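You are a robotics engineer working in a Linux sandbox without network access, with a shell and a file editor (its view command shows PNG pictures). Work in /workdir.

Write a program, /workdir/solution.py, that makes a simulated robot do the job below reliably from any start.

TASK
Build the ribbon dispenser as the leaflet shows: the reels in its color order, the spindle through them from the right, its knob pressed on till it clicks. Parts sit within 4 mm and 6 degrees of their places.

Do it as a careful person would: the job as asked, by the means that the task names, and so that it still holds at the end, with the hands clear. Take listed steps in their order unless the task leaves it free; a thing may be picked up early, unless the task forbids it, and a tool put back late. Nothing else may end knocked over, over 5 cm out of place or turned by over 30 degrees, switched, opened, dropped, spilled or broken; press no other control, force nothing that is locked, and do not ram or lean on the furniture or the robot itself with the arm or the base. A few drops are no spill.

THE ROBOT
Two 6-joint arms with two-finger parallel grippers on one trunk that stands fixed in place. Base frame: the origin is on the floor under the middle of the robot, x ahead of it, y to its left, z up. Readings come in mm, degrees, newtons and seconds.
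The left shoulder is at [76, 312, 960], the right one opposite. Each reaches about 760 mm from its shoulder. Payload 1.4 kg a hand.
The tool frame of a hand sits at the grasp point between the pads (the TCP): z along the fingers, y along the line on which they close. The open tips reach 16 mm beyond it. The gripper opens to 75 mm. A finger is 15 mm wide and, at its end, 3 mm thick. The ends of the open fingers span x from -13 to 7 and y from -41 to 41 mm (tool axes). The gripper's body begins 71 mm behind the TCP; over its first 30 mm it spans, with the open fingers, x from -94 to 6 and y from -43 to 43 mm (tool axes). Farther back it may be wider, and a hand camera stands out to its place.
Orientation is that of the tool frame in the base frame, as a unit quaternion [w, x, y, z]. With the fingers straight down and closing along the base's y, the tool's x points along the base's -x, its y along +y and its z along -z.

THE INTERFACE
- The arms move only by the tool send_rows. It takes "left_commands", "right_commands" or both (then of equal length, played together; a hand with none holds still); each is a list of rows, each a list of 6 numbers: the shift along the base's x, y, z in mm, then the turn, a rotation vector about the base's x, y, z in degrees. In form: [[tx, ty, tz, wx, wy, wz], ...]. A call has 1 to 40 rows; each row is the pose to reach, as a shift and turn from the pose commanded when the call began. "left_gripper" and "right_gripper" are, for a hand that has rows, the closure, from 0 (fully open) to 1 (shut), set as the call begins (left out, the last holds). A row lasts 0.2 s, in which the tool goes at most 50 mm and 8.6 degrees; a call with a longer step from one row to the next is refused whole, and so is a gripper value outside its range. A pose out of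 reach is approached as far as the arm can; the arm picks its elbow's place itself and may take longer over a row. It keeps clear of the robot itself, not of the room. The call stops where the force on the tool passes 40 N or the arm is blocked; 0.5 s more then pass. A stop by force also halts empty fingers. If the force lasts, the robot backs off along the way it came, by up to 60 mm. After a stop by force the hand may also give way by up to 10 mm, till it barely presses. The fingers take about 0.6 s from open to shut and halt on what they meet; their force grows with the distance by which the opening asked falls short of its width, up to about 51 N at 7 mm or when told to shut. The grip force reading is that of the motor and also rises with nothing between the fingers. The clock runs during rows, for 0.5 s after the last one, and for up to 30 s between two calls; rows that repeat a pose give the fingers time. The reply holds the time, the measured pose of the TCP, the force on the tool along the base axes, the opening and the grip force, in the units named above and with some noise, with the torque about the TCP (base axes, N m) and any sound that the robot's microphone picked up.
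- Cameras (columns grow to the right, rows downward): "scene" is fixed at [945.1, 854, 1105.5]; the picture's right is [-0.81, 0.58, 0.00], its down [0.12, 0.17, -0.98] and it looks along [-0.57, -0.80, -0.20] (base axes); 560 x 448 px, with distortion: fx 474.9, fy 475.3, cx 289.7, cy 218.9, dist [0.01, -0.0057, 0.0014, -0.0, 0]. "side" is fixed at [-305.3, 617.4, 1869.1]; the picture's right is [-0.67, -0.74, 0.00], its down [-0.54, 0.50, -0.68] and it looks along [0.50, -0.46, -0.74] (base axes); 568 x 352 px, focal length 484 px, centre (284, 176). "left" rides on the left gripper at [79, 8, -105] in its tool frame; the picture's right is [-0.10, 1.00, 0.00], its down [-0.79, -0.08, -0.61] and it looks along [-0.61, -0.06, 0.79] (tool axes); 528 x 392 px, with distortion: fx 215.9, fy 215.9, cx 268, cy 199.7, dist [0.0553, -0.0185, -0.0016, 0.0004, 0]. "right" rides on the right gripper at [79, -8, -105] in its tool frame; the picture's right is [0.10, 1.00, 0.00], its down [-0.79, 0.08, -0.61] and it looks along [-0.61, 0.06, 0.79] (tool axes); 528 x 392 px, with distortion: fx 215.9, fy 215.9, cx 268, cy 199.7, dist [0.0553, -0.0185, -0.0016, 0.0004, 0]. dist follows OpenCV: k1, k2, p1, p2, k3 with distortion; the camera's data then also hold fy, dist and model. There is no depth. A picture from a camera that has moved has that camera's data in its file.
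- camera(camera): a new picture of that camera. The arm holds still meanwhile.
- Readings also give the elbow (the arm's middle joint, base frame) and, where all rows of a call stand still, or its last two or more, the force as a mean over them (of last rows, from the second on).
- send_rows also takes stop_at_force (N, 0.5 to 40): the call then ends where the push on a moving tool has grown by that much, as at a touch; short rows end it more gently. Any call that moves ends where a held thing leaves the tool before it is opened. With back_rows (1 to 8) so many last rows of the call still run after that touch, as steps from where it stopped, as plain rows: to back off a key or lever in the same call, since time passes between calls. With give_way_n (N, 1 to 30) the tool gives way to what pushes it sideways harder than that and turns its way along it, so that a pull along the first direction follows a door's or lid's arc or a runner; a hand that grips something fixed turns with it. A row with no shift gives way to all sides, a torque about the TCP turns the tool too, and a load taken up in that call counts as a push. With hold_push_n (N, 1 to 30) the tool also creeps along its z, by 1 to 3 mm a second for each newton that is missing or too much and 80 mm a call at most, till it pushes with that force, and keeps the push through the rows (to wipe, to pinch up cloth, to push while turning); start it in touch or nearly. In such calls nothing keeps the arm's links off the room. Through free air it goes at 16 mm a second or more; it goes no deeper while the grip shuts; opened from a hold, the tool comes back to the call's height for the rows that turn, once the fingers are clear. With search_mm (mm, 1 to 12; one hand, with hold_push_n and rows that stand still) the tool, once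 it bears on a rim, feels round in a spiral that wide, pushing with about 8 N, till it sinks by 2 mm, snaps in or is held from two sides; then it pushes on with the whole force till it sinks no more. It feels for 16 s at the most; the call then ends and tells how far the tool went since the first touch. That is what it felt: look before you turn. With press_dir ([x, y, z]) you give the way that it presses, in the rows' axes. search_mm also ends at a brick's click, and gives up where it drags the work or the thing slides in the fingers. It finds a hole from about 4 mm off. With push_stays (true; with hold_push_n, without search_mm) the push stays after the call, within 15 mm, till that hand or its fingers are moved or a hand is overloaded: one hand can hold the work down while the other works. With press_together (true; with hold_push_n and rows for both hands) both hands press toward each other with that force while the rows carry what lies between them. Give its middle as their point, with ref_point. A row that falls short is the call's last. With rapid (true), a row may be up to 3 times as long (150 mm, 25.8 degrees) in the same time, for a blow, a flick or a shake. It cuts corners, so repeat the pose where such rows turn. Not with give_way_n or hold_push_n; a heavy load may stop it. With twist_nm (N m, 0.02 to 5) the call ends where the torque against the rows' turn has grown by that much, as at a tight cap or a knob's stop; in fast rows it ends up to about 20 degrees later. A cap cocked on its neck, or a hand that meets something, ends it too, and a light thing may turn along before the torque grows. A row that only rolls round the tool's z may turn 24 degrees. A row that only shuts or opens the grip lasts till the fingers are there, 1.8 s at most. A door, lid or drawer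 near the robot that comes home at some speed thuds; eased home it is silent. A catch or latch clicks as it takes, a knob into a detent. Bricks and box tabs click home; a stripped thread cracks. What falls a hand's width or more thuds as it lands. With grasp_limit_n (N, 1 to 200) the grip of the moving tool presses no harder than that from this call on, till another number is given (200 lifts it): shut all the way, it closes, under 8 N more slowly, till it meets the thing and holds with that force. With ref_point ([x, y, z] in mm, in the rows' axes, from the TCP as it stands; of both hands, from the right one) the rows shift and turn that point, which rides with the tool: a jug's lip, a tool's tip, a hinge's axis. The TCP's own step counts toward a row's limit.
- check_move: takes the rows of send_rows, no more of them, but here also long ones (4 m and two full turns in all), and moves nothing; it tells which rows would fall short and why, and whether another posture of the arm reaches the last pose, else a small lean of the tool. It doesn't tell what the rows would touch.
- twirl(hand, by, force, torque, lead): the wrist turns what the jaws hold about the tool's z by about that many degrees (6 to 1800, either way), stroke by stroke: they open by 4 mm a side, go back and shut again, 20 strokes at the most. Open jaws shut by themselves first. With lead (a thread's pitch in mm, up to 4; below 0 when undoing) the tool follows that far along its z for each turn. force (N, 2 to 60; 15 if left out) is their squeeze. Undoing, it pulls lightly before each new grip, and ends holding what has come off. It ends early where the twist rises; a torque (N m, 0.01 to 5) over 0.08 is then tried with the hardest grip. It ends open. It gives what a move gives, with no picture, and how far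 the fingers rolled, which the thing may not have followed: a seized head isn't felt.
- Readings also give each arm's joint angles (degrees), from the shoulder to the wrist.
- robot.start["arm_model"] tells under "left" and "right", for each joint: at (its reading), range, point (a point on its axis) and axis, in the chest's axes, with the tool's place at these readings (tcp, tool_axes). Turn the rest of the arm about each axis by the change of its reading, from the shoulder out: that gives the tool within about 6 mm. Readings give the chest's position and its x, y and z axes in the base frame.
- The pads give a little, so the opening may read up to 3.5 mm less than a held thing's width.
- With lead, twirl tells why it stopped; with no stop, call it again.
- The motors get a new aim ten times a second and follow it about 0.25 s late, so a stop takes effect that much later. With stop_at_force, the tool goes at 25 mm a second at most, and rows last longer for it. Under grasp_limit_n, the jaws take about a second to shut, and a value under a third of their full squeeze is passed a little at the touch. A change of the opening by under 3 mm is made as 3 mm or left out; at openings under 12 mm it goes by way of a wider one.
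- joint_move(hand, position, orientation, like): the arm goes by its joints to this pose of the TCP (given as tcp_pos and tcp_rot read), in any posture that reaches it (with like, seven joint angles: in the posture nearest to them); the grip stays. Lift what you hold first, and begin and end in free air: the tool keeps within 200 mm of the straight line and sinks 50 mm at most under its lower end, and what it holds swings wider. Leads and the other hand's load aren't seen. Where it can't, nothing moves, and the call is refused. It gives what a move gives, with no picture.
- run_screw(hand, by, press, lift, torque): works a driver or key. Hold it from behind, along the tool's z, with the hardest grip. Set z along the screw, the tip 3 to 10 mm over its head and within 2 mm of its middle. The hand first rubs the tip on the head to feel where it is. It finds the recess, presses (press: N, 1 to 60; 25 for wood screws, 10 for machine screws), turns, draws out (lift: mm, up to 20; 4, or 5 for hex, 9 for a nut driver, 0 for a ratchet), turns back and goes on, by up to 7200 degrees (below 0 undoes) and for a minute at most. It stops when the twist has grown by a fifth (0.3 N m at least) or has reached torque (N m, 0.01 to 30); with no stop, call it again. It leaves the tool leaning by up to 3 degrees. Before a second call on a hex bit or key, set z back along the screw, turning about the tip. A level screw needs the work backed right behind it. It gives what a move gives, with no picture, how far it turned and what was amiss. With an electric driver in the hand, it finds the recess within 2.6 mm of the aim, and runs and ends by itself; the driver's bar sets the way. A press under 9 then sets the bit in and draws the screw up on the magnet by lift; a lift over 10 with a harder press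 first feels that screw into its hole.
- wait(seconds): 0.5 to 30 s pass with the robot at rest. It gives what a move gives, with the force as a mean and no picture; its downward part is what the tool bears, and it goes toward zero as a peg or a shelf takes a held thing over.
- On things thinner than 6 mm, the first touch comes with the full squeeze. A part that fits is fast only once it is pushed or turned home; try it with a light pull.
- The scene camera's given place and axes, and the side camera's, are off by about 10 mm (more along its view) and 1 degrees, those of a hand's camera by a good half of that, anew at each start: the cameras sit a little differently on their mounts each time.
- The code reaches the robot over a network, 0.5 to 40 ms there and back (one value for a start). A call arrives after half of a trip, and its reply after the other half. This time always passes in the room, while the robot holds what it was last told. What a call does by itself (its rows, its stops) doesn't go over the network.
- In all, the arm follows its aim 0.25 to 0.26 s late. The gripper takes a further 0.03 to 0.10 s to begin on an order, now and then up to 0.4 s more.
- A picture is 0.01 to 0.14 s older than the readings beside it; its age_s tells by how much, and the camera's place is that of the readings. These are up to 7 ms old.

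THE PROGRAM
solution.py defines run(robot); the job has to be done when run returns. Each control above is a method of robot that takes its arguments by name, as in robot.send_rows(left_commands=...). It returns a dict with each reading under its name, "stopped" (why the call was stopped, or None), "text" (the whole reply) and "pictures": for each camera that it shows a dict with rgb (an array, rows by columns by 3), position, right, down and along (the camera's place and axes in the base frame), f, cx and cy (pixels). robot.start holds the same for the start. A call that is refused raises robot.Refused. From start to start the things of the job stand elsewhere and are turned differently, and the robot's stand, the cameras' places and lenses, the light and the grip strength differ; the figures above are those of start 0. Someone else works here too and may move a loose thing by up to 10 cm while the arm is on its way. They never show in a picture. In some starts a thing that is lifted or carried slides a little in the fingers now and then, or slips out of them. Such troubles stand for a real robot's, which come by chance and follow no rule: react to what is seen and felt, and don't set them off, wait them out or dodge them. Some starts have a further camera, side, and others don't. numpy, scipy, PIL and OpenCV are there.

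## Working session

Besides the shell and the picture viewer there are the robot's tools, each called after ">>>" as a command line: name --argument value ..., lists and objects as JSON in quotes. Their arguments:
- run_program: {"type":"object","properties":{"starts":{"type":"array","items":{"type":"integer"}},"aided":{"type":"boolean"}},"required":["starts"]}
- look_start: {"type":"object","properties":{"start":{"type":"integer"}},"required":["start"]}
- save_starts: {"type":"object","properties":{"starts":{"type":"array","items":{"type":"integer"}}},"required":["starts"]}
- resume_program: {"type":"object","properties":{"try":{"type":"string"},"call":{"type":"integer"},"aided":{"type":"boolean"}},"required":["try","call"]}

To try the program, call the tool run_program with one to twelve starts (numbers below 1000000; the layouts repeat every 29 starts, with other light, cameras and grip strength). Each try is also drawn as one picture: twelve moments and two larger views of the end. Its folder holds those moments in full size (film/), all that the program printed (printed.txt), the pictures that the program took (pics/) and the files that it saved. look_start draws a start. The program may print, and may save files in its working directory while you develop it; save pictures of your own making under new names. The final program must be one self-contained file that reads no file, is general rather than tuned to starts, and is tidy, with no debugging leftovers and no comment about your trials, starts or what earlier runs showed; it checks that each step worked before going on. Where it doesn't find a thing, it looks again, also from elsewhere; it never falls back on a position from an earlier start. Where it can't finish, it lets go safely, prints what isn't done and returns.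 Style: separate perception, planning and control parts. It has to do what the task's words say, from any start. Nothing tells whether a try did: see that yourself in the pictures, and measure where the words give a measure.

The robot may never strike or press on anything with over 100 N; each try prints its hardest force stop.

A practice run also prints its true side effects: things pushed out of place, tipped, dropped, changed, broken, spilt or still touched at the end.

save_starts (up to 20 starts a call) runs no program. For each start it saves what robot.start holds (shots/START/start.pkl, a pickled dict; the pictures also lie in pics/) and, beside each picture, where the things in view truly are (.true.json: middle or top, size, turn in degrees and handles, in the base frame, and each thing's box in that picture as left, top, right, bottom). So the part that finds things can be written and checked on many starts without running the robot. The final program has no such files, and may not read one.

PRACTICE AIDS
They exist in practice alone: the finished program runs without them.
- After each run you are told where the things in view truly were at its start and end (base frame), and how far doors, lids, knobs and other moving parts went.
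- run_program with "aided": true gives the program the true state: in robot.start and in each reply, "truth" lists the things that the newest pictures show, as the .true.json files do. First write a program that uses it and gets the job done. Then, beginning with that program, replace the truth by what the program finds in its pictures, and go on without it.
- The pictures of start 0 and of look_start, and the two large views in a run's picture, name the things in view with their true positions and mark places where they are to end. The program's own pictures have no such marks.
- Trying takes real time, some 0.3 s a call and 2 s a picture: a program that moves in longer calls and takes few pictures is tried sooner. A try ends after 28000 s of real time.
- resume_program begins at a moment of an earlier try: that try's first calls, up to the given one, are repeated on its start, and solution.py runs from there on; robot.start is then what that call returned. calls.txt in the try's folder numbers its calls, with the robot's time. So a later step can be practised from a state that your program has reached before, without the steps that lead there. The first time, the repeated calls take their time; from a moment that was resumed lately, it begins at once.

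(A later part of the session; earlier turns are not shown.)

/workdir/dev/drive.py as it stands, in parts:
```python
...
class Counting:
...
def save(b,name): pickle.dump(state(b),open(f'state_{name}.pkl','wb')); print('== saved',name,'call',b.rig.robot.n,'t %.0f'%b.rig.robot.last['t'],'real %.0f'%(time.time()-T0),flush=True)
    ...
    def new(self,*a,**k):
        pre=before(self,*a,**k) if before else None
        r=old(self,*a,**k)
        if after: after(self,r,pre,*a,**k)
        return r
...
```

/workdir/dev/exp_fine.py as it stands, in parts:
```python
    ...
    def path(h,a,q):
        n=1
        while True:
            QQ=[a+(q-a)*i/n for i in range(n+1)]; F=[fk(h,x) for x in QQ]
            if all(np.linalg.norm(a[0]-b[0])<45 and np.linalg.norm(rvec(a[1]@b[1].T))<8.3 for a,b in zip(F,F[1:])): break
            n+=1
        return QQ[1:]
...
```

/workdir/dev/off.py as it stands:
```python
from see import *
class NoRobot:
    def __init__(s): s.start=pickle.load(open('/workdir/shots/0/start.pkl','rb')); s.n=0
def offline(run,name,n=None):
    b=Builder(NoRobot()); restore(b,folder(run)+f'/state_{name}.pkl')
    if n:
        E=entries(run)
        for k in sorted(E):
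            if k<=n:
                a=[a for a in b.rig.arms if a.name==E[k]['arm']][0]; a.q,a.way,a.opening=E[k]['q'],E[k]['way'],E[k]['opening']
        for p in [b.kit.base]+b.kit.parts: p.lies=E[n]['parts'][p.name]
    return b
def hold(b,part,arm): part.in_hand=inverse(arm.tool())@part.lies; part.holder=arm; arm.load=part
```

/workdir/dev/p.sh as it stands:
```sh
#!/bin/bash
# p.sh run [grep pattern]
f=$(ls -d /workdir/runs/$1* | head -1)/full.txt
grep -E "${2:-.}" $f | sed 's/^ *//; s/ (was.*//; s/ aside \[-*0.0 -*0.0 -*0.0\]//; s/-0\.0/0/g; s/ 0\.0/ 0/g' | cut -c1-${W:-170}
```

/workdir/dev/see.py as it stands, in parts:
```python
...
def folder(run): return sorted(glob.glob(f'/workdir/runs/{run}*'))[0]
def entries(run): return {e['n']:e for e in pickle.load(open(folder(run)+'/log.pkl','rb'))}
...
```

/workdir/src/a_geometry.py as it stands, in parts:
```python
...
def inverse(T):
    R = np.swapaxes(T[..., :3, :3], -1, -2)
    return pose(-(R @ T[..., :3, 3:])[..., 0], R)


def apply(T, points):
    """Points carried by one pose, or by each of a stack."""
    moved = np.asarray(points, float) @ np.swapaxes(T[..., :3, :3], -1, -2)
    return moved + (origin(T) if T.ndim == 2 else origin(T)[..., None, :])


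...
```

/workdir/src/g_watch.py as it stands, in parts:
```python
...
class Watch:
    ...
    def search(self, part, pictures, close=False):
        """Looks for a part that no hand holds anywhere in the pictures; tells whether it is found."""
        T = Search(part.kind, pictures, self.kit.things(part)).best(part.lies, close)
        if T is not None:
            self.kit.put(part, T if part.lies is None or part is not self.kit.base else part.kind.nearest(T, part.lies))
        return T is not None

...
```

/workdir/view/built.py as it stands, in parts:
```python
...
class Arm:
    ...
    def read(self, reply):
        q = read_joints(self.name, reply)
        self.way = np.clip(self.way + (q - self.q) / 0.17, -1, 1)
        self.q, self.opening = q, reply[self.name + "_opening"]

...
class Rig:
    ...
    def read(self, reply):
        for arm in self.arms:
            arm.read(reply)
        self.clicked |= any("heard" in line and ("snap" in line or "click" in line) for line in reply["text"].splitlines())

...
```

```bash
cd /workdir && cat > dev/tries.py <<'E'
import glob,re,sys,pickle
for d in sorted(sum([glob.glob(f'/workdir/runs/{r}_*') for r in sys.argv[1:]],[])):
    L=open(d+'/full.txt').read().splitlines(); part=None; cnt={}
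    for a,b in zip(L,L[1:]):
        m=re.search(r'PLAN ([a-z ]+):',a)
        if m: part=m.group(1)
        if 'aimed' in a and 'line ->' in b: cnt[part]=cnt.get(part,0)+1
    print(d.split('/')[-1].ljust(12),' '.join('%s%d'%(k.replace('right post','R').replace('left post','L')[:1 if 'post' in k else 2]+':',v) for k,v in cnt.items()))
E
python3 dev/tries.py 034 035 036; sed -n 76,179p src/c_tkit.py
```

```text
034_start13  R:1 L:4 re:1 ye:1 bl:1 pi:1 gr:1 sp:2 kn:14
034_start17  R:1 L:1 re:1 ye:1 bl:1 pi:1 gr:1 sp:10 kn:1 to:1
034_start18  R:1 L:1 re:1 ye:1 bl:1 pi:1 gr:1 sp:2 kn:1 to:1
034_start23  R:1 L:1 re:1 ye:1 bl:1 pi:1 gr:1 sp:3
034_start24  R:1 L:1 re:1 ye:1 bl:1 pi:1 gr:1 sp:8
034_start6   R:1 L:1 re:1 ye:1 bl:1 pi:1 gr:1 sp:3 kn:1 to:1
034_start8   R:1 L:1 re:1 ye:1 bl:1 pi:1 gr:1 sp:3 kn:4
034_start9   R:1 L:1 re:1 ye:1 bl:1 pi:1 gr:1 sp:2 kn:1 to:1
035_start1   R:1 L:1 re:1 ye:1 bl:1 pi:1 gr:1 sp:2 kn:1 to:1
035_start13  R:1 L:1 re:1 ye:1 bl:1 pi:1 gr:1 sp:2 kn:1 to:1
035_start2   R:1 L:1 re:1 ye:1 bl:1 pi:1 gr:1 sp:2 kn:1 to:1
035_start23  R:1 L:1 re:1 ye:1 bl:1 pi:1 gr:1 sp:5 kn:1 to:2
035_start24  R:1 L:1 re:1 ye:1 bl:1 pi:1 gr:1 sp:2 kn:1
035_start3   R:1 L:1 re:1 ye:1 bl:1 pi:1 gr:1 sp:2 kn:1 to:1
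035_start4   R:1 L:1 re:1 ye:1 bl:1 pi:1 gr:1 sp:2 kn:1 to:1
035_start8   R:1 L:1 re:1 ye:1 bl:1 pi:1 gr:1 sp:2 kn:1
036_start10  R:1 L:1 re:1 ye:1 bl:1 pi:1 gr:1 sp:12 kn:1 to:1
036_start11  R:1 L:1 re:1 ye:1 bl:1 pi:1 gr:1 sp:4 kn:1 to:1
036_start12  R:4 L:1 re:1 ye:1 bl:1 pi:1 gr:1 sp:2 kn:1 to:1
036_start14  R:2 L:1 re:1 ye:1 bl:1 pi:1 gr:1 sp:15 kn:1 to:1
036_start16  R:1 L:1 re:1 ye:1 bl:1 pi:1 gr:1 sp:2 kn:1 to:1
036_start24  R:31 L:13 re:1 ye:1 bl:1 pi:1 gr:1 sp:2 kn:1
036_start26  R:1 L:1 re:1 ye:1 bl:1 pi:1 gr:1 sp:2 kn:3 to:1
036_start5   R:1 L:1 re:1 ye:1 bl:1 pi:1 gr:1 sp:2 kn:1 to:1
036_start7   R:1 L:2 re:1 ye:1 bl:1 pi:1 gr:1 sp:2 kn:1 to:1
036_start8   R:4 L:1 re:1 ye:1 bl:1 pi:1 gr:1 sp:2 kn:1 to:1
        self.rests = np.array([shifted(T, -EZ * apply(T, shape.corners)[:, 2].min()) for T in rests])
        self.grasps, self.way_in, self.mouths, self.entry, self.lead = list(grasps), way_in, mouths, mouths[0], lead
        self.tips, self.aim = np.array(tips, float), aim
        self.round = len(symmetries) > 4

    def nearest(self, T, other):
        """Of the poses that look like T, the one turned least from the other."""
        if self.round:
            axes = np.array([T[:3, :3] @ flip[:3, 2] for flip in self.symmetries])
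            axis = axes[np.argmax(axes @ other[:3, 2])]
            return pose(origin(T), turn_onto(other[:3, 2], axis) @ other[:3, :3])
        alike = T @ self.symmetries
        return alike[np.argmin(norm(difference(alike, other)[:, 3:]))]


UPRIGHT, ROUND = np.eye(4), turn(EZ, np.arange(0, 360, 15.0))
FULL_CIRCLE = np.arange(-180, 180, 15.0)

BASE_KIND, FRAME_KIND = (Kind(shape, "wood", turn(EZ, np.array([0, 180.0])), [UPRIGHT]) for shape in (BASE, FRAME))
POST_KIND = Kind(
    POST, "wood", UPRIGHT[None], [UPRIGHT, turn(EX, 90), turn(EX, -90)],
    pinches([(18 * EZ, 0), (28 * EZ, 0.8)], EY, -EZ, np.arange(-90, 91, 10), [(18, 0)], 12, True)
    + pinches([(5 * EZ, 0.5)], EX, -EZ, FULL_CIRCLE, [(12, 0), (2.5, 1)], 52, False),
    mouths=(16,), tips=[(-13, 0, -48), (13, 0, -48)], aim=((0.45, 0.4, 3.5), (2.5, 2.5, 3)))
REEL_KINDS = {colour: Kind(
    reel_shape(colour), colour, np.concatenate([ROUND, ROUND @ turn(EX, 180)]), [UPRIGHT, turn(EX, 90)],
    pinches([(0 * EZ, 0.3)], EY, -EZ, (0, 15, 30, 45, 55, 90), [(7, 0)], 56, False)
    + pinches([(21 * EX, 0)], EZ, -EX, [0], [(6, 0)], 22, True)[:1],
    squeeze=22, mouths=(19,), lead=45, tips=[(0, 0, 0)], aim=((1.5, 0.7, 3.5), (1.5, 20, 1.5))) for colour in REELS_FROM_LEFT}
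SPINDLE_KIND = Kind(
    SPINDLE, "brown", ROUND, [turn(EX, 92.4)],
    pinches([(-2 * EZ, 0)], EY, EZ, np.arange(0, 121, 15), [(8, 0)], 24, True),
    way_in=EY, mouths=(187.5, 23.5), lead=18, tips=[(0, 0, 198.5)], aim=((0.9, 3.5, 0.9), (0.8, 20, 0.8)))
KNOB_KIND = Kind(
    KNOB, "brown", ROUND, [UPRIGHT, turn(EX, 90), turn(EX, 180)],
    pinches([(0 * EZ, 0)], EY, -EZ, np.arange(0, 181, 15), [(6, 0), (3, 0.6)], 24, True)
    + pinches([(0 * EZ, 0.5)], EZ, EX, [0], [(7, 0)], 20, False),
    way_in=-EY, mouths=(11,), lead=20, tips=[(0, 0, -10)], aim=((0.6, 3.5, 0.6), (2.5, 20, 2.5)))
RAIL_KIND = Kind(
    RAIL, "wood", turn(EZ, np.array([0, 180.0])), [UPRIGHT],
    pinches([(y * EY, (y / 70) ** 2) for y in (0, 30, 60, 85)], EX, -EZ, np.arange(-80, 81, 10), [(4, 0), (1.5, 0.5), (-1, 1.5)], 30, True)
    + pinches([(y * EY, 1 + (y / 70) ** 2) for y in (0, 45)], EZ, EX, FULL_CIRCLE, [(4, 0)], 12, True),
    mouths=(12,), tips=[(0, SLOT_Y, -6), (0, -SLOT_Y, -6)], aim=((0.9, 0.8, 3.5), (1.2, 2.5, 20)))


class Part:
    """A part of the kit: its seat, where it is over the board if that is known, and which arm holds it how."""

    def __init__(self, name, kind, seat=None):
        self.name, self.kind, self.shape, self.seat = name, kind, kind.shape, seat
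        self.lies, self.seated, self.doubtful = None, False, False
        self.holder = self.in_hand = self.grasp = None

    @property
    def pose(self):
        return self.holder.tool() @ self.in_hand if self.holder else self.lies


class Kit:
    """The base, and the other parts in the leaflet's order."""

    def __init__(self):
        self.base = Part("base", BASE_KIND)
        self.posts = [Part(f"{name} post", POST_KIND, seat) for name, seat in zip(("right", "left"), POST_SEATS)]
        self.reels = [Part(f"{colour} reel", REEL_KINDS[colour], shifted(ACROSS, [0, (2 - k) * POCKET_PITCH, AXLE_HEIGHT]))
                      for k, colour in enumerate(REELS_FROM_LEFT)]
        self.spindle = Part("spindle", SPINDLE_KIND, shifted(ACROSS, [0, HEAD_Y, AXLE_HEIGHT]))
        self.knob = Part("knob", KNOB_KIND, shifted(ACROSS, [0, KNOB_Y, AXLE_HEIGHT]))
        self.rail = Part("top rail", RAIL_KIND, pose(RAIL_HEIGHT * EZ))
        self.parts = self.posts + self.reels + [self.spindle, self.knob, self.rail]

    def home(self, part):
        return self.base.lies @ part.seat

    def way_in(self, part):
        return self.base.lies[:3, :3] @ part.kind.way_in

    def progress(self, part):
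        """How far a part is short of home along its way in, how far its tips are beside that way, and how far it is turned."""
        home = part.kind.nearest(self.home(part), part.pose)
        miss = apply(home, part.kind.tips) - apply(part.pose, part.kind.tips)
        return (miss @ self.way_in(part)).mean(), norm(np.cross(miss, self.way_in(part))).max(), norm(difference(home, part.pose)[3:])

    def guided(self, part):
        """Whether a part is some way into its seat."""
        short, aside, turned = self.progress(part)
        return -5 < short < part.kind.entry and aside < 6 and turned < 12

    def in_seat(self, part):
        short, aside, turned = self.progress(part)
        return abs(short) < 2.5 and aside < 3 and turned < 5

    def put(self, part, T):
        """Notes where a part lies. What is seated in the base goes with it."""
        if part is self.base and part.lies is not None:
            for other in self.parts:
                if other.seated and not other.holder:
                    other.lies = T @ inverse(part.lies) @ other.lies
        part.lies = T

    def things(self, *without):
        """The shapes and poses of all that is known to be there, but for some parts."""
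        parts = [part for part in [self.base] + self.parts if part not in without and part.pose is not None]
        return [(part.shape, part.pose) for part in parts] + [(shape, np.eye(4)) for shape in FIXTURES]
```

```bash
cd /workdir && cat > dev/fails.py <<'E'
import glob,re,sys
# for every entry attempt of a part: aim and result
part_=sys.argv[1]
for r in sys.argv[2:]:
    d=glob.glob(f'/workdir/runs/{r}')[0]; L=open(d+'/full.txt').read().splitlines(); part=None; out=[]
    for a,b in zip(L,L[1:]):
        m=re.search(r'PLAN ([a-z ]+):',a)
        if m: part=m.group(1)
        if part and part_ in part and 'aimed' in a and 'line ->' in b:
            v=lambda s,k='tips':' '.join(re.search(k+r' \[([^\]]*)\]',s).group(1).split()[:3])
            out.append('%s %s h%s (%s)->(%s)'%(re.search(r'\[(\d+)\]',b).group(1),re.search(r'J\d',a).group(0),re.search(r'hover (\S+)',a).group(1),v(a),v(b)))
    print(r); print('  '+'\n  '.join(out[:int(__import__("os").environ.get("N",16))]))
E
python3 dev/fails.py post 036_start12 036_start8 036_start14 036_start7 034_start13; python3 dev/fails.py spindle 036_start10 036_start14 036_start11
```

```text
036_start12
  77 J2 h5.5 (0.2 -0.1 16.0)->(4.3 3.2 14.4)
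  84 J2 h5.3 (-0.3 -0.1 15.9)->(7.2 2.5 15.0)
  98 J2 h5.4 (0.7 0.6 15.9)->(3.3 0.1 12.6)
  114 J2 h2.7 (-0.3 -0.9 16.0)->(0.6 0.1 6.3)
  155 J2 h5.0 (-0.0 -0.2 16.0)->(0.1 0.4 7.0)
036_start8
  84 J2 h4.4 (0.2 -0.1 16.0)->(6.0 1.4 14.4)
  93 J2 h5.0 (-0.0 -0.3 16.0)->(0.5 -0.2 13.3)
  104 J2 h4.8 (0.1 0.5 15.9)->(1.7 0.4 14.3)
  127 J2 h4.9 (0.3 -0.8 15.9)->(0.2 0.2 7.7)
  173 J2 h7.8 (0.0 -0.1 15.9)->(0.3 -0.2 5.8)
036_start14
  69 J2 h4.4 (-0.1 -0.0 16.0)->(3.0 -2.7 15.2)
  79 J2 h5.6 (-0.2 -0.2 15.9)->(-0.7 -0.4 7.5)
  111 J2 h4.4 (0.3 0.3 16.0)->(-0.2 0.5 7.5)
036_start7
  71 J2 h5.0 (0.1 0.4 15.9)->(-1.2 -0.4 8.9)
  112 J2 h3.8 (0.3 -0.4 16.0)->(0.9 0.6 13.7)
  122 J2 h5.8 (0.0 -0.0 15.9)->(-0.8 0.1 6.4)
034_start13
  101 J2 h3.3 (0.4 0.0 16.0)->(1.3 -1.9 11.6)
  139 J2 h4.8 (-0.1 -0.4 15.9)->(6.1 -1.7 14.4)
  152 J2 h6.0 (0.1 -0.1 15.8)->(0.6 -0.4 14.0)
  160 J2 h6.7 (0.3 0.5 15.8)->(0.5 0.2 13.9)
  174 J2 h4.3 (0.2 -0.5 15.9)->(-0.3 0.7 8.6)
036_start10
  387 J1 h4.8 (0.7 -187.5 -0.1)->(4.1 -186.5 -2.8)
  395 J1 h4.2 (-0.2 -187.5 -0.1)->(3.8 -186.3 -3.1)
  403 J1 h6.0 (1.4 -187.5 -0.4)->(5.1 -187.1 -2.3)
  411 J1 h5.1 (-1.7 -187.5 -0.2)->(4.1 -186.5 -2.7)
  418 J1 h4.2 (2.3 -187.5 1.4)->(5.2 -186.6 -0.6)
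  425 J1 h3.7 (-0.6 -187.5 -3.3)->(4.7 -187.5 -3.8)
  435 J1 h2.2 (-1.8 -187.5 3.2)->(4.8 -186.7 -0.7)
  444 J1 h4.3 (4.1 -187.5 -0.7)->(5.4 -186.5 -1.7)
  453 J1 h2.8 (-4.1 -187.5 -2.0)->(5.1 -187.0 -5.2)
  460 J1 h2.3 (2.0 -187.5 4.9)->(4.5 -186.1 0.8)
  475 J1 h4.7 (-0.3 -187.5 0.4)->(-1.0 -178.2 0.3)
  485 J1 h5.2 (-0.4 -23.5 -0.1)->(-0.6 -13.7 0.4)
036_start14
  379 J1 h4.3 (0.6 -187.5 -0.4)->(2.3 -180.2 -1.9)
  389 J1 h4.9 (0.7 -187.5 0.0)->(2.5 -181.6 -1.3)
  401 J1 h5.1 (0.6 -187.5 -1.5)->(2.8 -181.2 -1.7)
  412 J1 h2.8 (-1.8 -187.5 0.3)->(2.9 -181.5 -1.6)
  420 J1 h4.1 (2.3 -187.5 1.4)->(3.1 -181.7 -1.5)
  429 J1 h3.9 (-0.8 -187.5 -2.9)->(2.6 -181.6 -1.5)
  446 J1 h5.0 (-1.7 -187.5 2.4)->(3.1 -180.6 -1.3)
  456 J1 h4.5 (3.9 -187.5 -1.6)->(3.0 -180.6 -1.8)
  467 J1 h4.1 (-4.0 -187.5 -2.5)->(3.1 -181.0 -1.5)
  478 J1 h4.1 (1.0 -187.5 4.6)->(3.6 -181.1 -2.7)
  494 J1 h5.2 (0.6 -187.5 0.0)->(2.7 -179.9 -2.1)
  503 J1 h3.6 (-0.6 -187.5 -0.3)->(3.4 -180.6 -1.8)
  512 J1 h3.3 (0.9 -187.5 -1.1)->(4.1 -181.4 -2.0)
  521 J1 h3.1 (-1.8 -187.5 0.7)->(4.2 -180.8 -2.6)
  537 J1 h4.4 (-0.4 -23.5 0.2)->(2.8 -16.1 -1.9)
036_start11
  392 J1 h4.9 (0.1 -187.5 -0.4)->(2.6 -180.9 -2.8)
  415 J1 h3.4 (-0.1 -23.5 0.3)->(2.1 -16.2 -2.7)
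  428 J1 h4.0 (-0.2 -23.5 -0.1)->(2.0 -17.6 -2.6)
  443 J1 h4.2 (0.3 -23.5 -1.1)->(1.7 -16.7 -3.0)
```

```bash
cd /workdir && dev/p.sh 036_start10 "." | awk '/^\[(37[0-9]|38[0-9]|39[0-6]|46[0-9]|47[0-7])\]/' | cut -c1-130; echo; dev/p.sh 036_start14 "." | awk '/^\[(36[5-9]|37[0-9]|38[0-9]|39[0-2]|52[0-9]|53[0-9])\]/' | cut -c1-130;  python3 - <<'E'
import sys; sys.path.insert(0,'dev')
from off import *
E=entries('036_start10'); print([(n,E[n]['arm'][0]) for n in sorted(E) if 370<n<400 or 460<n<480])
E=entries('036_start14'); print([(n,E[n]['arm'][0]) for n in sorted(E) if 365<n<395 or 515<n<540])
E
```

```text
[374] grasped, opening 22.8
[375] line -> tips [-150.1 36.8 -7.9] turn [0 0 0.6] F [-0.9 -0.5 -0.6]
[382] spindle held moved [3.6 -3.7 -1.7 -1.1 0 -1.7]
[382] measured tips [7.4 -208.4 -8.5] turn [-1.2 0 -1.8] base [-0.1 0 0.1]
[384] aimed in 2, J1, hover 4.9 tips [0.3 -187.5 -0.3] turn [0 0 -0.1]
[386] measured tips [1.2 -192.3 -0.1] turn [0 0 -0.1] base [0 0 0]
[386] aimed in 0, J1, hover 4.8 tips [0.7 -187.5 -0.1] turn [0 0 -0.1]
[387] line -> tips [4.1 -186.5 -2.8] turn [-1.0 0 -1.3] F [-0.4 -1.6 -0.9]
[389] measured tips [4.5 -188.2 -3.2] turn [-1.1 0 -1.5] base [0.1 0.2 0]
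[390] line -> tips [-0.5 -192.4 -0.4] turn [0.1 0 -0.3] F [-1.0 0.9 -1.7]
[391] aimed in 1, J1, hover 4.6 tips [-0.8 -187.5 -0.3] turn [-0.1 0 -0.2]
[393] measured tips [-0.3 -190.3 -0.5] turn [-0.1 0 -0.1] base [0 0 0]
[394] aimed in 1, J1, hover 4.2 tips [-0.2 -187.5 -0.1] turn [-0.1 0 -0.3]
[395] line -> tips [3.8 -186.3 -3.1] turn [-1.3 0 -1.0] F [0.7 -1.4 -1.1]
[460] line -> tips [4.5 -186.1 0.8] turn [-0.7 0 -1.1] F [0.2 -2.3 -0.8]
[462] measured tips [4.8 -188.2 0.6] turn [-0.8 0 -1.4] base [0 0 0]
[463] line -> tips [-0.7 -191.2 0.3] turn [0.2 0 -0.2] F [-1.1 1.3 -0.3]
[464] line -> tips [-41.3 -190.7 22.4] turn [0.5 0 0.1] F [-0.6 0.2 -0.8]
[464] PLAN spindle: right w24 yaw2 tilt61 direct cost 0  0.1s
[470] spindle held moved [-0.9 0.5 0.5 2.9 0 2.3]
[470] measured tips [-9.3 -204.3 11.1] turn [3.3 0 2.0] base [-0.1 0.2 0]
[472] aimed in 2, J1, hover 5.4 tips [0.0 -187.5 0.1] turn [-0.1 0 0.1]
[474] measured tips [0.2 -192.2 0.4] turn [-0.1 0 0.2] base [0 -0.1 0]
[474] aimed in 0, J1, hover 4.7 tips [-0.3 -187.5 0.4] turn [-0.1 0 0.2]
[475] line -> tips [-1.0 -178.2 0.3] turn [0.0 0 0.3] F [-0.3 0.2 -1.3]
[477] measured tips [-1.1 -178.6 0.6] turn [0.1 0 0.2] base [0.0 0 0]

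[365] line -> tips [-144.9 -1.1 -9.0] turn [0 0 -0.2] F [0.2 0.3 -0.8]
[372] measured tips [0.4 -205.2 -5.8] turn [-0.5 0 -0.6] base [0.5 0.1 0]
[376] aimed in 4, J1, hover 4.1 tips [0.1 -187.5 -0.8] turn [-0.1 0 0]
[378] measured tips [2.5 -191.8 -0.4] turn [-0.1 0 -0.1] base [0.1 -0.1 0]
[378] aimed in 0, J1, hover 4.3 tips [0.6 -187.5 -0.4] turn [-0.1 0 -0.1]
[379] line -> tips [2.3 -180.2 -1.9] turn [-0.2 0 -0.4] F [0.5 -0.2 -1.6]
[381] base moved [0 3.6 0 0 0 0.1]
[381] measured tips [2.6 -184.5 -1.7] turn [-0.2 0 -0.5] base [0 3.6 0.1]
[382] line -> tips [0.2 -192.0 -1.4] turn [-0.2 0 0] F [0.0 0.5 0.5]
[385] aimed in 3, J1, hover 5.0 tips [0.6 -187.5 -0.2] turn [-0.3 0 -0.3]
[387] base moved [0.1 -3.7 0 0 0 -0.1]
[387] measured tips [3.4 -188.7 -0.6] turn [-0.4 0 -0.3] base [0.1 -3.7 -0.1]
[388] aimed in 1, J1, hover 4.9 tips [0.7 -187.5 0] turn [-0.1 0 -0.4]
[389] line -> tips [2.5 -181.6 -1.3] turn [-0.2 0 -0.5] F [1.3 -1.5 -0.5]
[391] base moved [-0.1 3.8 0 0 0 0.1]
[391] measured tips [2.6 -185.7 -1.1] turn [-0.2 0 -0.6] base [-0.1 3.8 0.1]
[392] line -> tips [0.4 -191.3 -1.5] turn [0 0 0.1] F [0.3 0.4 -0.7]
[520] aimed in 2, J1, hover 3.1 tips [-1.8 -187.5 0.7] turn [-0.2 0 0.4] aside [-1.7 0 0.1]
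[521] line -> tips [4.2 -180.8 -2.6] turn [-0.3 0 -0.6] F [1.2 1.0 -2.3]
[523] measured tips [3.4 -181.4 -2.2] turn [-0.3 0 -0.4] base [0.1 2.0 0]
[524] line -> tips [1.4 -27.2 -1.6] turn [0.1 0 0.2] F [-1.1 0.1 -1.4]
[528] aimed in 5, J1, hover 5.4 tips [-1.9 -23.5 0.4] turn [0.5 0 0.1]
[530] base moved [0.0 -3.0 0 0 0 0.4]
[530] measured tips [2.4 -26.3 0.8] turn [0.6 0 -0.2] base [0.0 -3.0 0.4]
[536] aimed in 6, J1, hover 4.4 tips [-0.4 -23.5 0.2] turn [0.4 0 -0.1]
[537] line -> tips [2.8 -16.1 -1.9] turn [-0.3 0 -0.7] F [0.2 -1.0 -0.4]
[539] measured tips [3.4 -16.1 -2.0] turn [-0.4 0 -0.8] base [-0.2 0.2 0]
[(371, 'r'), (373, 'r'), (376, 'r'), (381, 'r'), (382, 'l'), (385, 'r'), (386, 'l'), (388, 'r'), (389, 'l'), (392, 'r'), (393, 'l'), (396, 'r'), (397, 'l'), (461, 'r'), (462, 'l'), (469, 'r'), (470, 'l'), (473, 'r'), (474, 'l'), (476, 'r'), (477, 'l')]
[(366, 'r'), (371, 'r'), (372, 'l'), (377, 'r'), (378, 'l'), (380, 'r'), (381, 'l'), (386, 'r'), (387, 'l'), (390, 'r'), (391, 'l'), (517, 'r'), (518, 'l'), (522, 'r'), (523, 'l'), (529, 'r'), (530, 'l'), (538, 'r'), (539, 'l')]
```

```bash
cd /workdir && AT='[0,0,190]' S=330 python3 dev/see.py 036_start10 spindle,right 40 385 386 388 389 && cp view/a.png view/b.png && AT='[0,0,190]' S=330 python3 dev/see.py 036_start14 spindle,right 40 377 378 380 381 && python3 -c "
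from PIL import Image
a,b=Image.open('view/b.png'),Image.open('view/a.png'); c=Image.new('RGB',(a.width,a.height+b.height)); c.paste(a,(0,0)); c.paste(b,(0,a.height)); c.save('view/a.png')"
```

```text
(no output)
```

View /workdir/view/a.png

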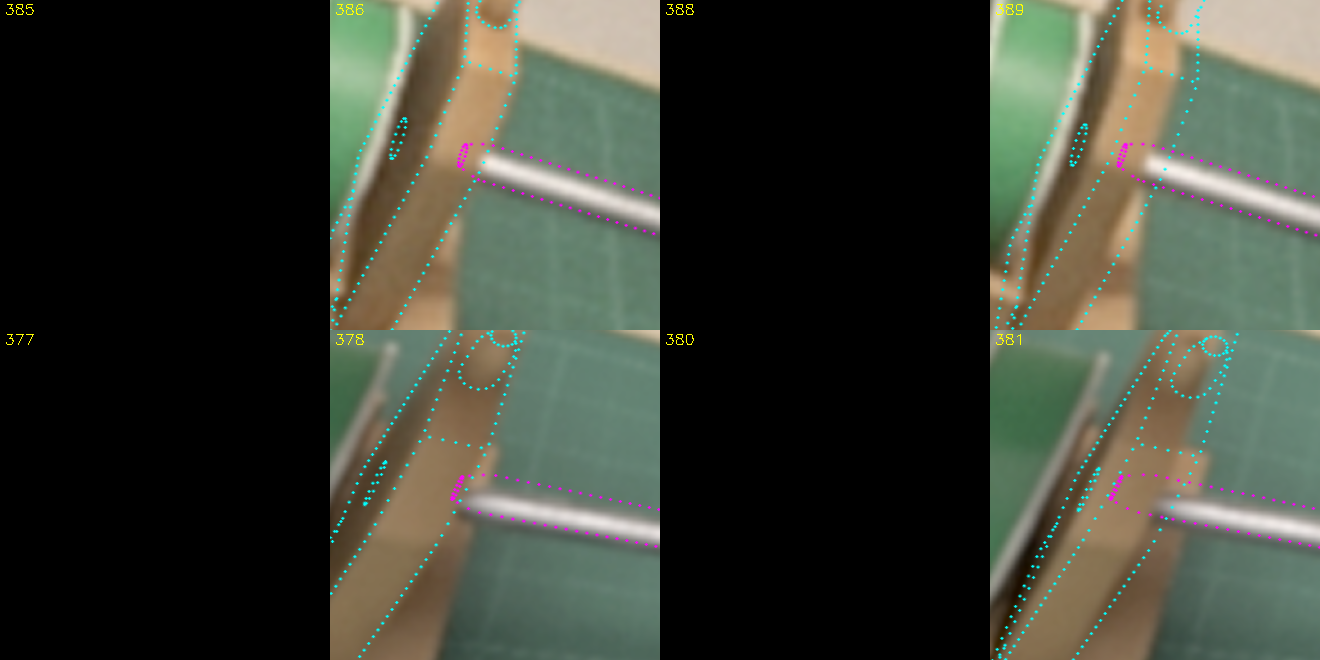

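```bash
cd /workdir && cat src/e_fitting.py; sed -n 1,95p src/d_picture.py
```

```text
def in_sight(picture, points, others):
    """Which points of the board frame the picture shows, with the hands and other things in the way."""
    local = apply(inverse(picture.pose), points)
    shown = (local[:, 2] > 20) & (norm(local[:, :2]) < 1.7 * local[:, 2]) & picture.inside(picture.pixels(local), 4)
    for shape, T in list(others) + picture.hands:
        if shown.any():
            back = inverse(T)
            shown[shown] = ~shape.hides(apply(back, origin(picture.pose)), apply(back, points[shown]), 1.5)
    return shown


class EdgeSearch:
    """The lines that a shape should show in a picture, and the picture's edges found across each of them."""

    STEP = 0.5

    def __init__(self, picture, shape, T, others, reach):
        rows = shape.outline(apply(inverse(T), origin(picture.pose)))
        rows = rows[in_sight(picture, apply(T, shape.edge[rows]), others)]
        points = apply(T, shape.edge[rows])
        self.uv = picture.project(points)
        gradient = np.stack([picture.project(points + 0.1 * axis) - self.uv for axis in np.eye(3)], -1) * 10
        tangent = (gradient @ (shape.tangent[rows] @ T[:3, :3].T)[:, :, None])[..., 0]
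        self.weight = np.minimum(norm(tangent) * shape.length[rows] / 3, 1)
        tangent = unit(tangent)
        self.across = tangent[:, ::-1] * [1, -1]
        slope = (self.across[:, None] @ gradient)[:, 0]
        self.jacobian = np.c_[slope, np.radians(np.cross(points - origin(T), slope))]
        steps = np.arange(-reach - 1.5, reach + 1.6, self.STEP)
        self.offset = self.strength = np.zeros((0, len(steps) - 4))
        if len(rows):
            left, right = shape.left[rows] @ T[:3, :3].T, shape.right[rows] @ T[:3, :3].T
            sight = origin(picture.pose) - points
            inward = -np.sign((slope * (left + right)).sum(1)) * ((sight * left).sum(1) * (sight * right).sum(1) < 0)
            self._find_edges(picture, steps, tangent, shape.edge_colour[rows], inward)

    def _find_edges(self, picture, steps, tangent, colour, inward):
        """Bare steel shows by its hue, not by its glints; an edge with a foreign colour on its inner side counts for little."""
        line = self.uv[:, None] + steps[:, None] * self.across[:, None]
        profile = sum(picture.sample(picture.smooth, line + k * tangent[:, None]) for k in (-1.2, 0, 1.2)) / 3
        steel = colour == COLOURS.index("grey")
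        profile[steel] *= (150 / (profile[steel].mean(2, keepdims=True) + 10)) ** 0.85
        inner = picture.lookup(picture.colours, line[:, 2:-2] + 1.5 * (inward[:, None] * self.across)[:, None])
        foreign = (AFFINITY[colour[:, None], inner] < 0) & ((colour >= 0) & (inward != 0))[:, None]
        change = norm(profile[:, 2:] - profile[:, :-2])
        before, at, after = change[:, :-2], change[:, 1:-1], change[:, 2:]
        peak = (at > before) & (at >= after)
        self.offset = steps[2:-2] + peak * self.STEP * (after - before) / (2 * np.maximum(2 * at - before - after, 1e-6))
        contrast = at / (norm(profile[:, 2:-2]) + 40)
        self.strength = peak * contrast ** 2 / (contrast ** 2 + np.where(steel, 0.04, 0.08)[:, None] ** 2) * np.where(foreign, 0.15, 1)

    def pull(self, step, blur):
        """For the shape moved by a small step: how surely each line point has an edge near it, and how far off that is."""
        miss = self.offset - (self.jacobian @ step)[:, None]
        vote = self.strength * np.exp(-0.5 * (miss / blur) ** 2)
        total = vote.sum(1)
        return self.weight * total / (total + 0.15), (vote * miss).sum(1) / np.maximum(total, 1e-9)


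def stiffness(spread, axes=np.eye(3)):
    """The information matrix of a pose known to these spreads along and about the given axes."""
    both = np.kron(np.eye(2), axes[:3, :3])
    return both @ np.diag(1 / np.square(np.asarray(spread, float))) @ both.T


class Fit:
    """A shape's pose as the edges in some pictures give it, from a start near it and a prior belief."""

    # The points of one edge err alike, so each counts for less than a measurement of its own.
    TRUST = 0.3

    def __init__(self, shape, start, pictures, others, prior, blurs=(3, 2, 1.2, 0.7)):
        self.pose = start
        for blur in blurs:
            searches = [EdgeSearch(picture, shape, self.pose, others, np.ceil(2 * blur + 1)) for picture in pictures]
            J = np.vstack([search.jacobian for search in searches])
            step, away, trust = np.zeros(6), difference(self.pose, start), self.TRUST / max(blur, 1)
            for _ in range(6):
                weight, miss = np.hstack([search.pull(step, blur) for search in searches])
                information = trust * J.T @ (J * weight[:, None]) + prior
                step += np.linalg.solve(information, trust * J.T @ (weight * miss) - prior @ (away + step))
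            self.pose = nudged(self.pose, step)
        self.support = weight.sum() / max(sum(search.weight.sum() for search in searches), 1)
        self.spread = np.sqrt(np.diag(np.linalg.inv(information)))


# ======================================================================================
# Perception: pictures, and where their camera stands over the board
#
# The board frame has its origin in the middle of the cutting mat's face, x away from the
# robot, y to its left and z up. The mat's grid gives each picture's true pose in it.
# ======================================================================================

GRID = 20.0
GRID_HALF = np.array([140.0, 400.0])
BOLD_LINE = (2, 0)
MAT_HALF = np.array([154.0, 414.0])
SQUARES = np.arange(-15, 16)

# Logarithms of red and of blue over green, less those of the mat, which takes out the light's and the camera's cast.
HUES = (("mat", 0, 0), ("grey", 0.39, 0.11), ("wood", 0.6, -0.24), ("wood", 0.78, -0.48), ("brown", 0.61, -0.04),
        ("red", 1.3, 0.15), ("red", 1.05, 0.03), ("yellow", 0.55, -0.8), ("yellow", 0.45, -0.62), ("blue", -0.03, 0.56),
        ("pink", 0.72, 0.3), ("green", -0.16, -0.25), ("green", -0.33, -0.34))
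USUAL_MAT = (76, 109, 90)

# How well a thing of one colour (row) explains a pixel of another (column).
AFFINITY = 2 * np.eye(len(COLOURS)) - 1
AFFINITY[:, COLOURS.index("dull")] = 0
for _thing, _pixel, _value in (("wood", "brown", 0.6), ("brown", "wood", 0.3), ("brown", "dull", 0.3), ("grey", "dull", 0.5)):
    AFFINITY[COLOURS.index(_thing), COLOURS.index(_pixel)] = _value


class Picture:
    """An image with its lens, the pose that the robot reads for it and its pose over the board."""

    def __init__(self, data):
        self.rgb = np.asarray(data["rgb"])
        self.height, self.width = self.rgb.shape[:2]
        u, _, v = np.linalg.svd(np.array([data["right"], data["down"], data["along"]], float).T)
        self.read_pose = pose(data["position"], u @ v)
        self.K = np.array([[data["f"], 0, data["cx"]], [0, data.get("fy", data["f"]), data["cy"]], [0, 0, 1]], float)
        self.dist = np.array(data.get("dist", np.zeros(5)), float)
        self.pose = None
        self.located, self.spread = False, None
        self.hands = []
        self.smooth = cv2.GaussianBlur(self.rgb.astype(np.float32), (0, 0), 0.6)
        smooth = np.log(cv2.GaussianBlur(self.rgb.astype(np.float32), (0, 0), 1.2) + 4)
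        over_red, over_blue = smooth[..., 1] - smooth[..., 0], smooth[..., 1] - smooth[..., 2]
        self.mat = (over_red > 0.17) & (over_blue > -0.1) & (over_blue < 0.2 + 0.3 * over_red)
        smooth = np.log(cv2.GaussianBlur(self.rgb.astype(np.float32), (0, 0), 0.8) + 6)
        smooth -= np.median(smooth[self.mat], 0) if self.mat.sum() > 5000 else np.log(USUAL_MAT)
        red, blue, light = smooth[..., 0] - smooth[..., 1], smooth[..., 2] - smooth[..., 1], smooth.mean(2)
        nearest = np.argmin([(red - r) ** 2 + (blue - b) ** 2 + (name == "brown") * (light > 0.25) for name, r, b in HUES], 0)
        self.colours = np.array([COLOURS.index(name) for name, _, _ in HUES], np.uint8)[nearest]
        dull = (self.colours == COLOURS.index("grey")) & (light < 0.1) | (self.colours == COLOURS.index("mat")) & (light < -0.9)
        self.colours[dull] = COLOURS.index("dull")

    def pixels(self, points):
        """Where points given in the camera's own frame fall in the image."""
        z = np.maximum(points[..., 2], 1e-3)
        x, y = points[..., 0] / z, points[..., 1] / z
        k1, k2, p1, p2, k3 = self.dist
        r = np.minimum(x * x + y * y, 3.0)
        gain = 1 + r * (k1 + r * (k2 + r * k3))
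        u = x * gain + 2 * p1 * x * y + p2 * (r + 2 * x * x)
        v = y * gain + p1 * (r + 2 * y * y) + 2 * p2 * x * y
        return np.stack([self.K[0, 0] * u + self.K[0, 2], self.K[1, 1] * v + self.K[1, 2]], -1)

    def project(self, points):
        return self.pixels(apply(inverse(self.pose), points))

    def rays(self, uv):
        """Unit rays through pixels, in the camera's own frame."""
        uv = np.asarray(uv, float)
        if uv.size == 0:
            return np.zeros((0, 3))
        flat = cv2.undistortPointsIter(uv.reshape(-1, 1, 2), self.K, self.dist, None, None, (3, 12, 1e-6))
        return unit(np.concatenate([flat.reshape(uv.shape), np.ones(uv.shape[:-1] + (1,))], -1))

    def on_plane(self, uv, z=0.0):
        d = self.rays(uv) @ self.pose[:3, :3].T
        return self.pose[:3, 3] + d * ((z - self.pose[2, 3]) / np.minimum(d[..., 2], -1e-3))[..., None]

    def inside(self, uv, margin=2):
        u, v = uv[..., 0], uv[..., 1]
        return (u >= margin) & (u <= self.width - 1 - margin) & (v >= margin) & (v <= self.height - 1 - margin)

    def lookup(self, image, uv):
        u = np.clip(np.rint(uv[..., 0]), 0, self.width - 1).astype(int)
        return image[np.clip(np.rint(uv[..., 1]), 0, self.height - 1).astype(int), u]

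    def covered(self, things):
        """Which pixels show one of these things, or nearly so."""
        mask = np.zeros((self.height, self.width), np.uint8)
        for shape, T in things:
            for corners in shape.pieces:
                local = apply(inverse(self.pose) @ T, corners)
                local = local[(local[:, 2] > 10) & (norm(local[:, :2]) < 3 * local[:, 2])]
                if len(local) > 2:
                    cv2.fillConvexPoly(mask, cv2.convexHull(np.rint(self.pixels(local)).astype(np.int32)), 1)
        return cv2.dilate(mask, np.ones((3, 3), np.uint8)) > 0
```

```bash
cd /workdir && cat > dev/t.py <<'E'
from off import *
import re
for run in ['036_start24','036_start12','036_start8','036_start14','036_start10','036_start5']:
    E=entries(run); L=open(folder(run)+'/full.txt').read().splitlines(); part=arm=None; out={}
    for l in L:
        m=re.search(r'PLAN ([a-z ]+): (\w+)',l)
        if m: part,arm=m.groups()
        m=re.match(r'\s*\[(\d+)\] measured',l)
        if m and ('post' in part or part=='spindle'):
            n=int(m.group(1)); e=[E[k] for k in(n-1,n) if k in E and E[k]['arm']==arm]
            if not e: continue
            H=inverse(e[0]['tool'])@E[n]['parts'][part]
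            if 'post' in part:
                y=H[:3,1]*np.sign(H[1,1]); tip=apply(H,[0,0,-48])
                out.setdefault(part+' '+arm[0],[]).append('%.1f,%.1f|%.0f,%.1f,%.0f'%(np.degrees(y[0]),np.degrees(y[2]),*tip))
            else: out.setdefault(part,[]).append('%.0f,%.0f,%.0f'%tuple(apply(H,[0,0,198])))
    print(run)
    for k,v in out.items():
        v=[x for i,x in enumerate(v) if i==0 or x!=v[i-1]]; print('  ',k,'  '.join(v if len(v)<10 else v[:6]+['..']+v[-3:]))
E
python3 dev/t.py
```

```text
036_start24
   right post r 0.6,-0.1|49,-0.8,44  2.9,-2.4|49,0.4,44  2.8,-2.4|49,0.4,44  2.7,-2.2|49,0.2,44  2.7,-2.4|50,0.4,45  6.0,-6.8|50,3.0,43  ..  1.7,-1.2|49,-0.3,45  1.8,-0.8|48,-0.6,45  1.5,-0.9|49,-0.4,45
   left post l 0.5,-0.4|67,-1.0,37  0.5,-0.3|68,-1.0,36  0.5,-0.2|68,-1.1,37  0.5,-0.3|67,-1.0,37  0.5,-0.3|67,-1.0,36  0.5,-0.3|68,-0.9,35  ..  0.4,-0.3|67,-0.9,37  0.6,-0.2|67,-1.0,37  0.6,-0.3|67,-1.0,37
   spindle 200,0,8
036_start12
   right post r -0.3,0.5|70,0.2,40  -0.5,0.7|71,0.1,39  -0.5,0.8|71,0.1,39  -0.5,0.8|71,-0.0,38  -0.6,0.9|71,0.1,37
   left post l 0.3,-0.3|50,-0.8,40  0.4,-0.4|50,-0.8,40
   spindle 200,-0,9
036_start8
   right post r 0.1,0.0|51,-0.4,39  0.1,0.0|52,-0.4,39  0.1,-0.1|52,-0.3,39  0.2,-0.1|52,-0.4,39  0.2,0.0|52,-0.4,39
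   left post l 0.1,-0.2|51,0.1,41  -0.0,-0.1|51,-0.0,41
   spindle 200,-0,9  199,-0,9
036_start14
   right post l 0.4,0.1|50,-0.4,41  0.4,-0.1|50,-0.3,41  0.3,-0.2|50,-0.2,41
   left post l -0.1,-0.0|50,-0.2,42  -0.0,0.0|51,-0.3,41
   spindle 191,-1,64  190,-1,64  190,-1,65  190,-1,66  190,-1,65  190,-0,66  190,-0,67  189,-0,67
036_start10
   right post r -0.8,0.2|51,0.9,40  -0.8,-0.1|51,1.3,41
   left post l 0.4,-0.3|50,-0.3,42
   spindle 197,1,20  197,2,20  198,3,6
036_start5
   right post l 0.1,-0.1|52,-0.5,42  0.1,-0.1|52,-0.4,42
   left post l 0.3,-0.0|53,-0.5,40  0.4,-0.0|53,-0.6,40
   spindle 175,0,107  175,1,107
```

```bash
cd /workdir && python3 dev/fails.py "left post" 036_start24; python3 dev/fails.py knob 034_start13 034_start8 036_start26 | head -24;  grep -n "def spiral" -A8 src/*.py; cat src/f_calibration.py | sed -n 1,75p
```

```text
036_start24
  557 J2 h4.9 (-0.1 -0.2 16.0)->(1.5 1.3 13.1)
  570 J2 h5.3 (0.2 -0.0 15.9)->(0.7 -0.6 13.3)
  576 J2 h4.4 (0.5 0.5 15.8)->(1.2 0.6 14.0)
  583 J2 h3.9 (0.0 -0.5 15.9)->(0.7 0.0 13.1)
  597 J2 h5.5 (-0.5 0.4 16.0)->(3.3 -1.9 14.9)
  609 J2 h5.2 (1.8 -0.3 15.9)->(5.0 -1.1 14.4)
  618 J2 h4.6 (-1.6 -1.0 16.1)->(6.8 -3.6 14.7)
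  626 J2 h4.3 (0.5 1.7 15.8)->(4.3 -1.6 14.5)
  635 J2 h4.5 (1.3 -1.9 15.9)->(4.1 -3.4 15.3)
  649 J2 h5.1 (-2.7 0.7 16.1)->(1.1 -0.7 13.8)
  670 J2 h5.4 (0.1 0.1 16.0)->(1.7 -0.0 13.7)
  679 J2 h4.9 (-0.2 -0.0 15.9)->(4.9 -1.8 14.7)
  698 J2 h6.1 (0.3 0.5 15.9)->(0.3 -0.2 7.4)
034_start13
  520 J1 h3.8 (-0.0 11.0 0.2)->(1.9 9.5 -0.5)
  526 J1 h4.4 (-0.3 11.0 0.2)->(0.8 10.7 -0.5)
  530 J1 h5.6 (0.1 11.0 0.8)->(3.1 10.3 -0.9)
  535 J1 h6.1 (-1.0 11.0 0.0)->(2.2 10.3 -1.5)
  540 J1 h4.1 (0.9 11.0 -0.5)->(2.0 8.7 -1.5)
  543 J1 h6.2 (-0.1 11.0 1.5)->(2.8 9.5 -1.5)
  549 J1 h4.8 (-1.0 11.0 -1.2)->(0.7 9.0 -2.1)
  553 J1 h6.1 (1.3 11.0 0.7)->(2.8 8.9 -0.4)
  558 J1 h4.4 (-1.5 11.0 0.9)->(-0.7 7.3 1.7)
  567 J1 h4.6 (0.8 11.0 -1.8)->(0.7 7.5 -2.1)
  598 J1 h5.8 (0.0 11.0 0.1)->(2.9 7.7 -1.4)
  602 J1 h5.5 (0.3 11.0 -0.2)->(0.9 7.9 -0.5)
  608 J1 h5.3 (0.7 11.0 0.6)->(-0.9 8.2 -0.1)
  612 J1 h3.1 (-1.3 11.0 -0.2)->(-1.6 6.5 0.1)
034_start8
  471 J1 h4.2 (-0.3 11.0 -0.1)->(2.7 9.4 -1.9)
  476 J1 h4.8 (-0.1 11.0 0.5)->(3.4 9.8 -0.9)
  482 J1 h4.7 (0.6 11.0 0.6)->(2.1 8.7 -0.3)
  487 J1 h5.0 (-1.3 11.0 -0.1)->(-0.2 1.9 1.9)
036_start26
  469 J1 h4.6 (-0.2 11.0 -0.1)->(-2.4 7.5 -4.3)
  476 J1 h5.7 (-0.1 11.0 -0.2)->(-3.4 7.1 -4.2)
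  484 J1 h5.7 (0.2 11.0 0.7)->(0.9 4.1 -0.5)
src/a_geometry.py:101:def spiral(axis, count):
src/a_geometry.py-102-    """Points spread evenly over the plane across an axis, from its middle outward; the second lies 1 from the first."""
src/a_geometry.py-103-    steps = np.arange(count)
src/a_geometry.py-104-    return np.sqrt(steps)[:, None] * (turn(axis, 137.5 * steps)[:, :3, :3] @ np.roll(axis, 1))
src/a_geometry.py-105-
src/a_geometry.py-106-
src/a_geometry.py-107-def twist(point, axis, at):
src/a_geometry.py-108-    """How a pose whose origin is at a place shifts and turns for one degree about an axis through a point."""
src/a_geometry.py-109-    return np.concatenate([np.radians(np.cross(axis, at - point)), axis + 0 * at], -1)
def nominal_mount(side):
    """A hand camera's pose in its tool frame, as the robot's data sheet has it."""
    return pose([79.4, 7.6 * side, -105], frame([-0.6095, -0.0598 * side, 0.7905], [-0.7868, -0.0772 * side, -0.6124]))


# A picture with the arm's joint readings, and the way that each joint last moved.
Sight = namedtuple("Sight", "q way picture")


class ArmModel:
    """Where an arm's camera and fingers truly are over the board for its joint readings, learnt from located pictures.

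    The unknowns are the robot's stand, the camera's mount, and each joint's offset, sag under weight and play.
    """

    PRIOR = np.array([[300, 300, 60, 1, 1, 3], [5, 5, 8, 0.7, 0.7, 0.7], [2, 2, 2, 4, 2, 2], [0.5] * 6, [0.2] * 6], float)
    NOISE = np.repeat([0.4, 0.1], 3)
    ANY_SQUARE = np.array([1e3, 1e3, 0, 0, 0, 0])

    def __init__(self, side):
        self.side, self.first_stand = side, pose([-490, 40, -749])
        self.values = np.zeros((5, 6))
        self.samples = []
        self.local = (np.zeros(6), np.zeros(6))
        self._derive()

    def _derive(self):
        self.stand = nudged(np.eye(4), self.values[0]) @ self.first_stand
        self.mount = nominal_mount(self.side) @ nudged(np.eye(4), self.values[1])

    def _joint_error(self, q, way):
        return self.values[2] + self.values[3] * weight_torques(self.side, q) + self.values[4] * way

    def _near_error(self, q, way):
        """The joints' error, with what the newest picture left unexplained for postures near its own."""
        at, rest = self.local
        return self._joint_error(q, way) + rest * np.exp(-((q - at) ** 2).sum(-1, keepdims=True) / 800)

    def frames(self, q, way=0):
        """The true frames of the joints and, last, of the tool."""
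        return self.stand @ chain(self.side, q + self._near_error(q, way))

    def camera(self, q, way):
        return self.frames(q, way)[6] @ self.mount

    def joints_for(self, tool, way=0):
        """The readings at which the tool truly has these poses."""
        true = joints_for(self.side, inverse(self.stand) @ tool)[0]
        return true - self._near_error(true - self._joint_error(true, way), way)

    def room(self, tool):
        """By how many degrees the joints stay within their range at these poses, both truly and as they read."""
        true, room = joints_for(self.side, inverse(self.stand) @ tool)
        return np.minimum(room, joint_room(true - self._joint_error(np.array([0, 20, 110, 0, 90, 0.0]), 0)))

    def _jacobian(self, q, way):
        frames = self.stand @ chain(self.side, q + self._joint_error(q, way))
        camera = frames[:, 6] @ self.mount
        at, own = origin(camera)[:, None], np.swapaxes(camera[:, :3, :3], 1, 2)
        joints = twist(*joint_lines(self.side, frames), at)
        board = np.broadcast_to(np.eye(3), own.shape)
        columns = [np.concatenate([board, 0 * board], -1), twist(0 * at, board, at), np.concatenate([own, 0 * own], -1),
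                   twist(at, own, at + 0 * own), joints, joints * weight_torques(self.side, q)[..., None], joints * way[..., None]]
        return camera, np.swapaxes(np.concatenate(columns, 1), 1, 2)

    def _sample(self, sight, doubt=0):
        return sight.q, sight.way, sight.picture.pose, np.hypot(self.NOISE, 3 * sight.picture.spread) + doubt

    def _refit(self):
        q, way, seen, noise = map(np.array, zip(*self.samples))
        prior = 1 / self.PRIOR.ravel()
        for round_ in range(4):
            camera, J = self._jacobian(q, way)
            miss = difference(seen, camera) / noise
            trust = (1 + (miss ** 2).mean(1) / 9 * (round_ > 1)) ** -0.5
```

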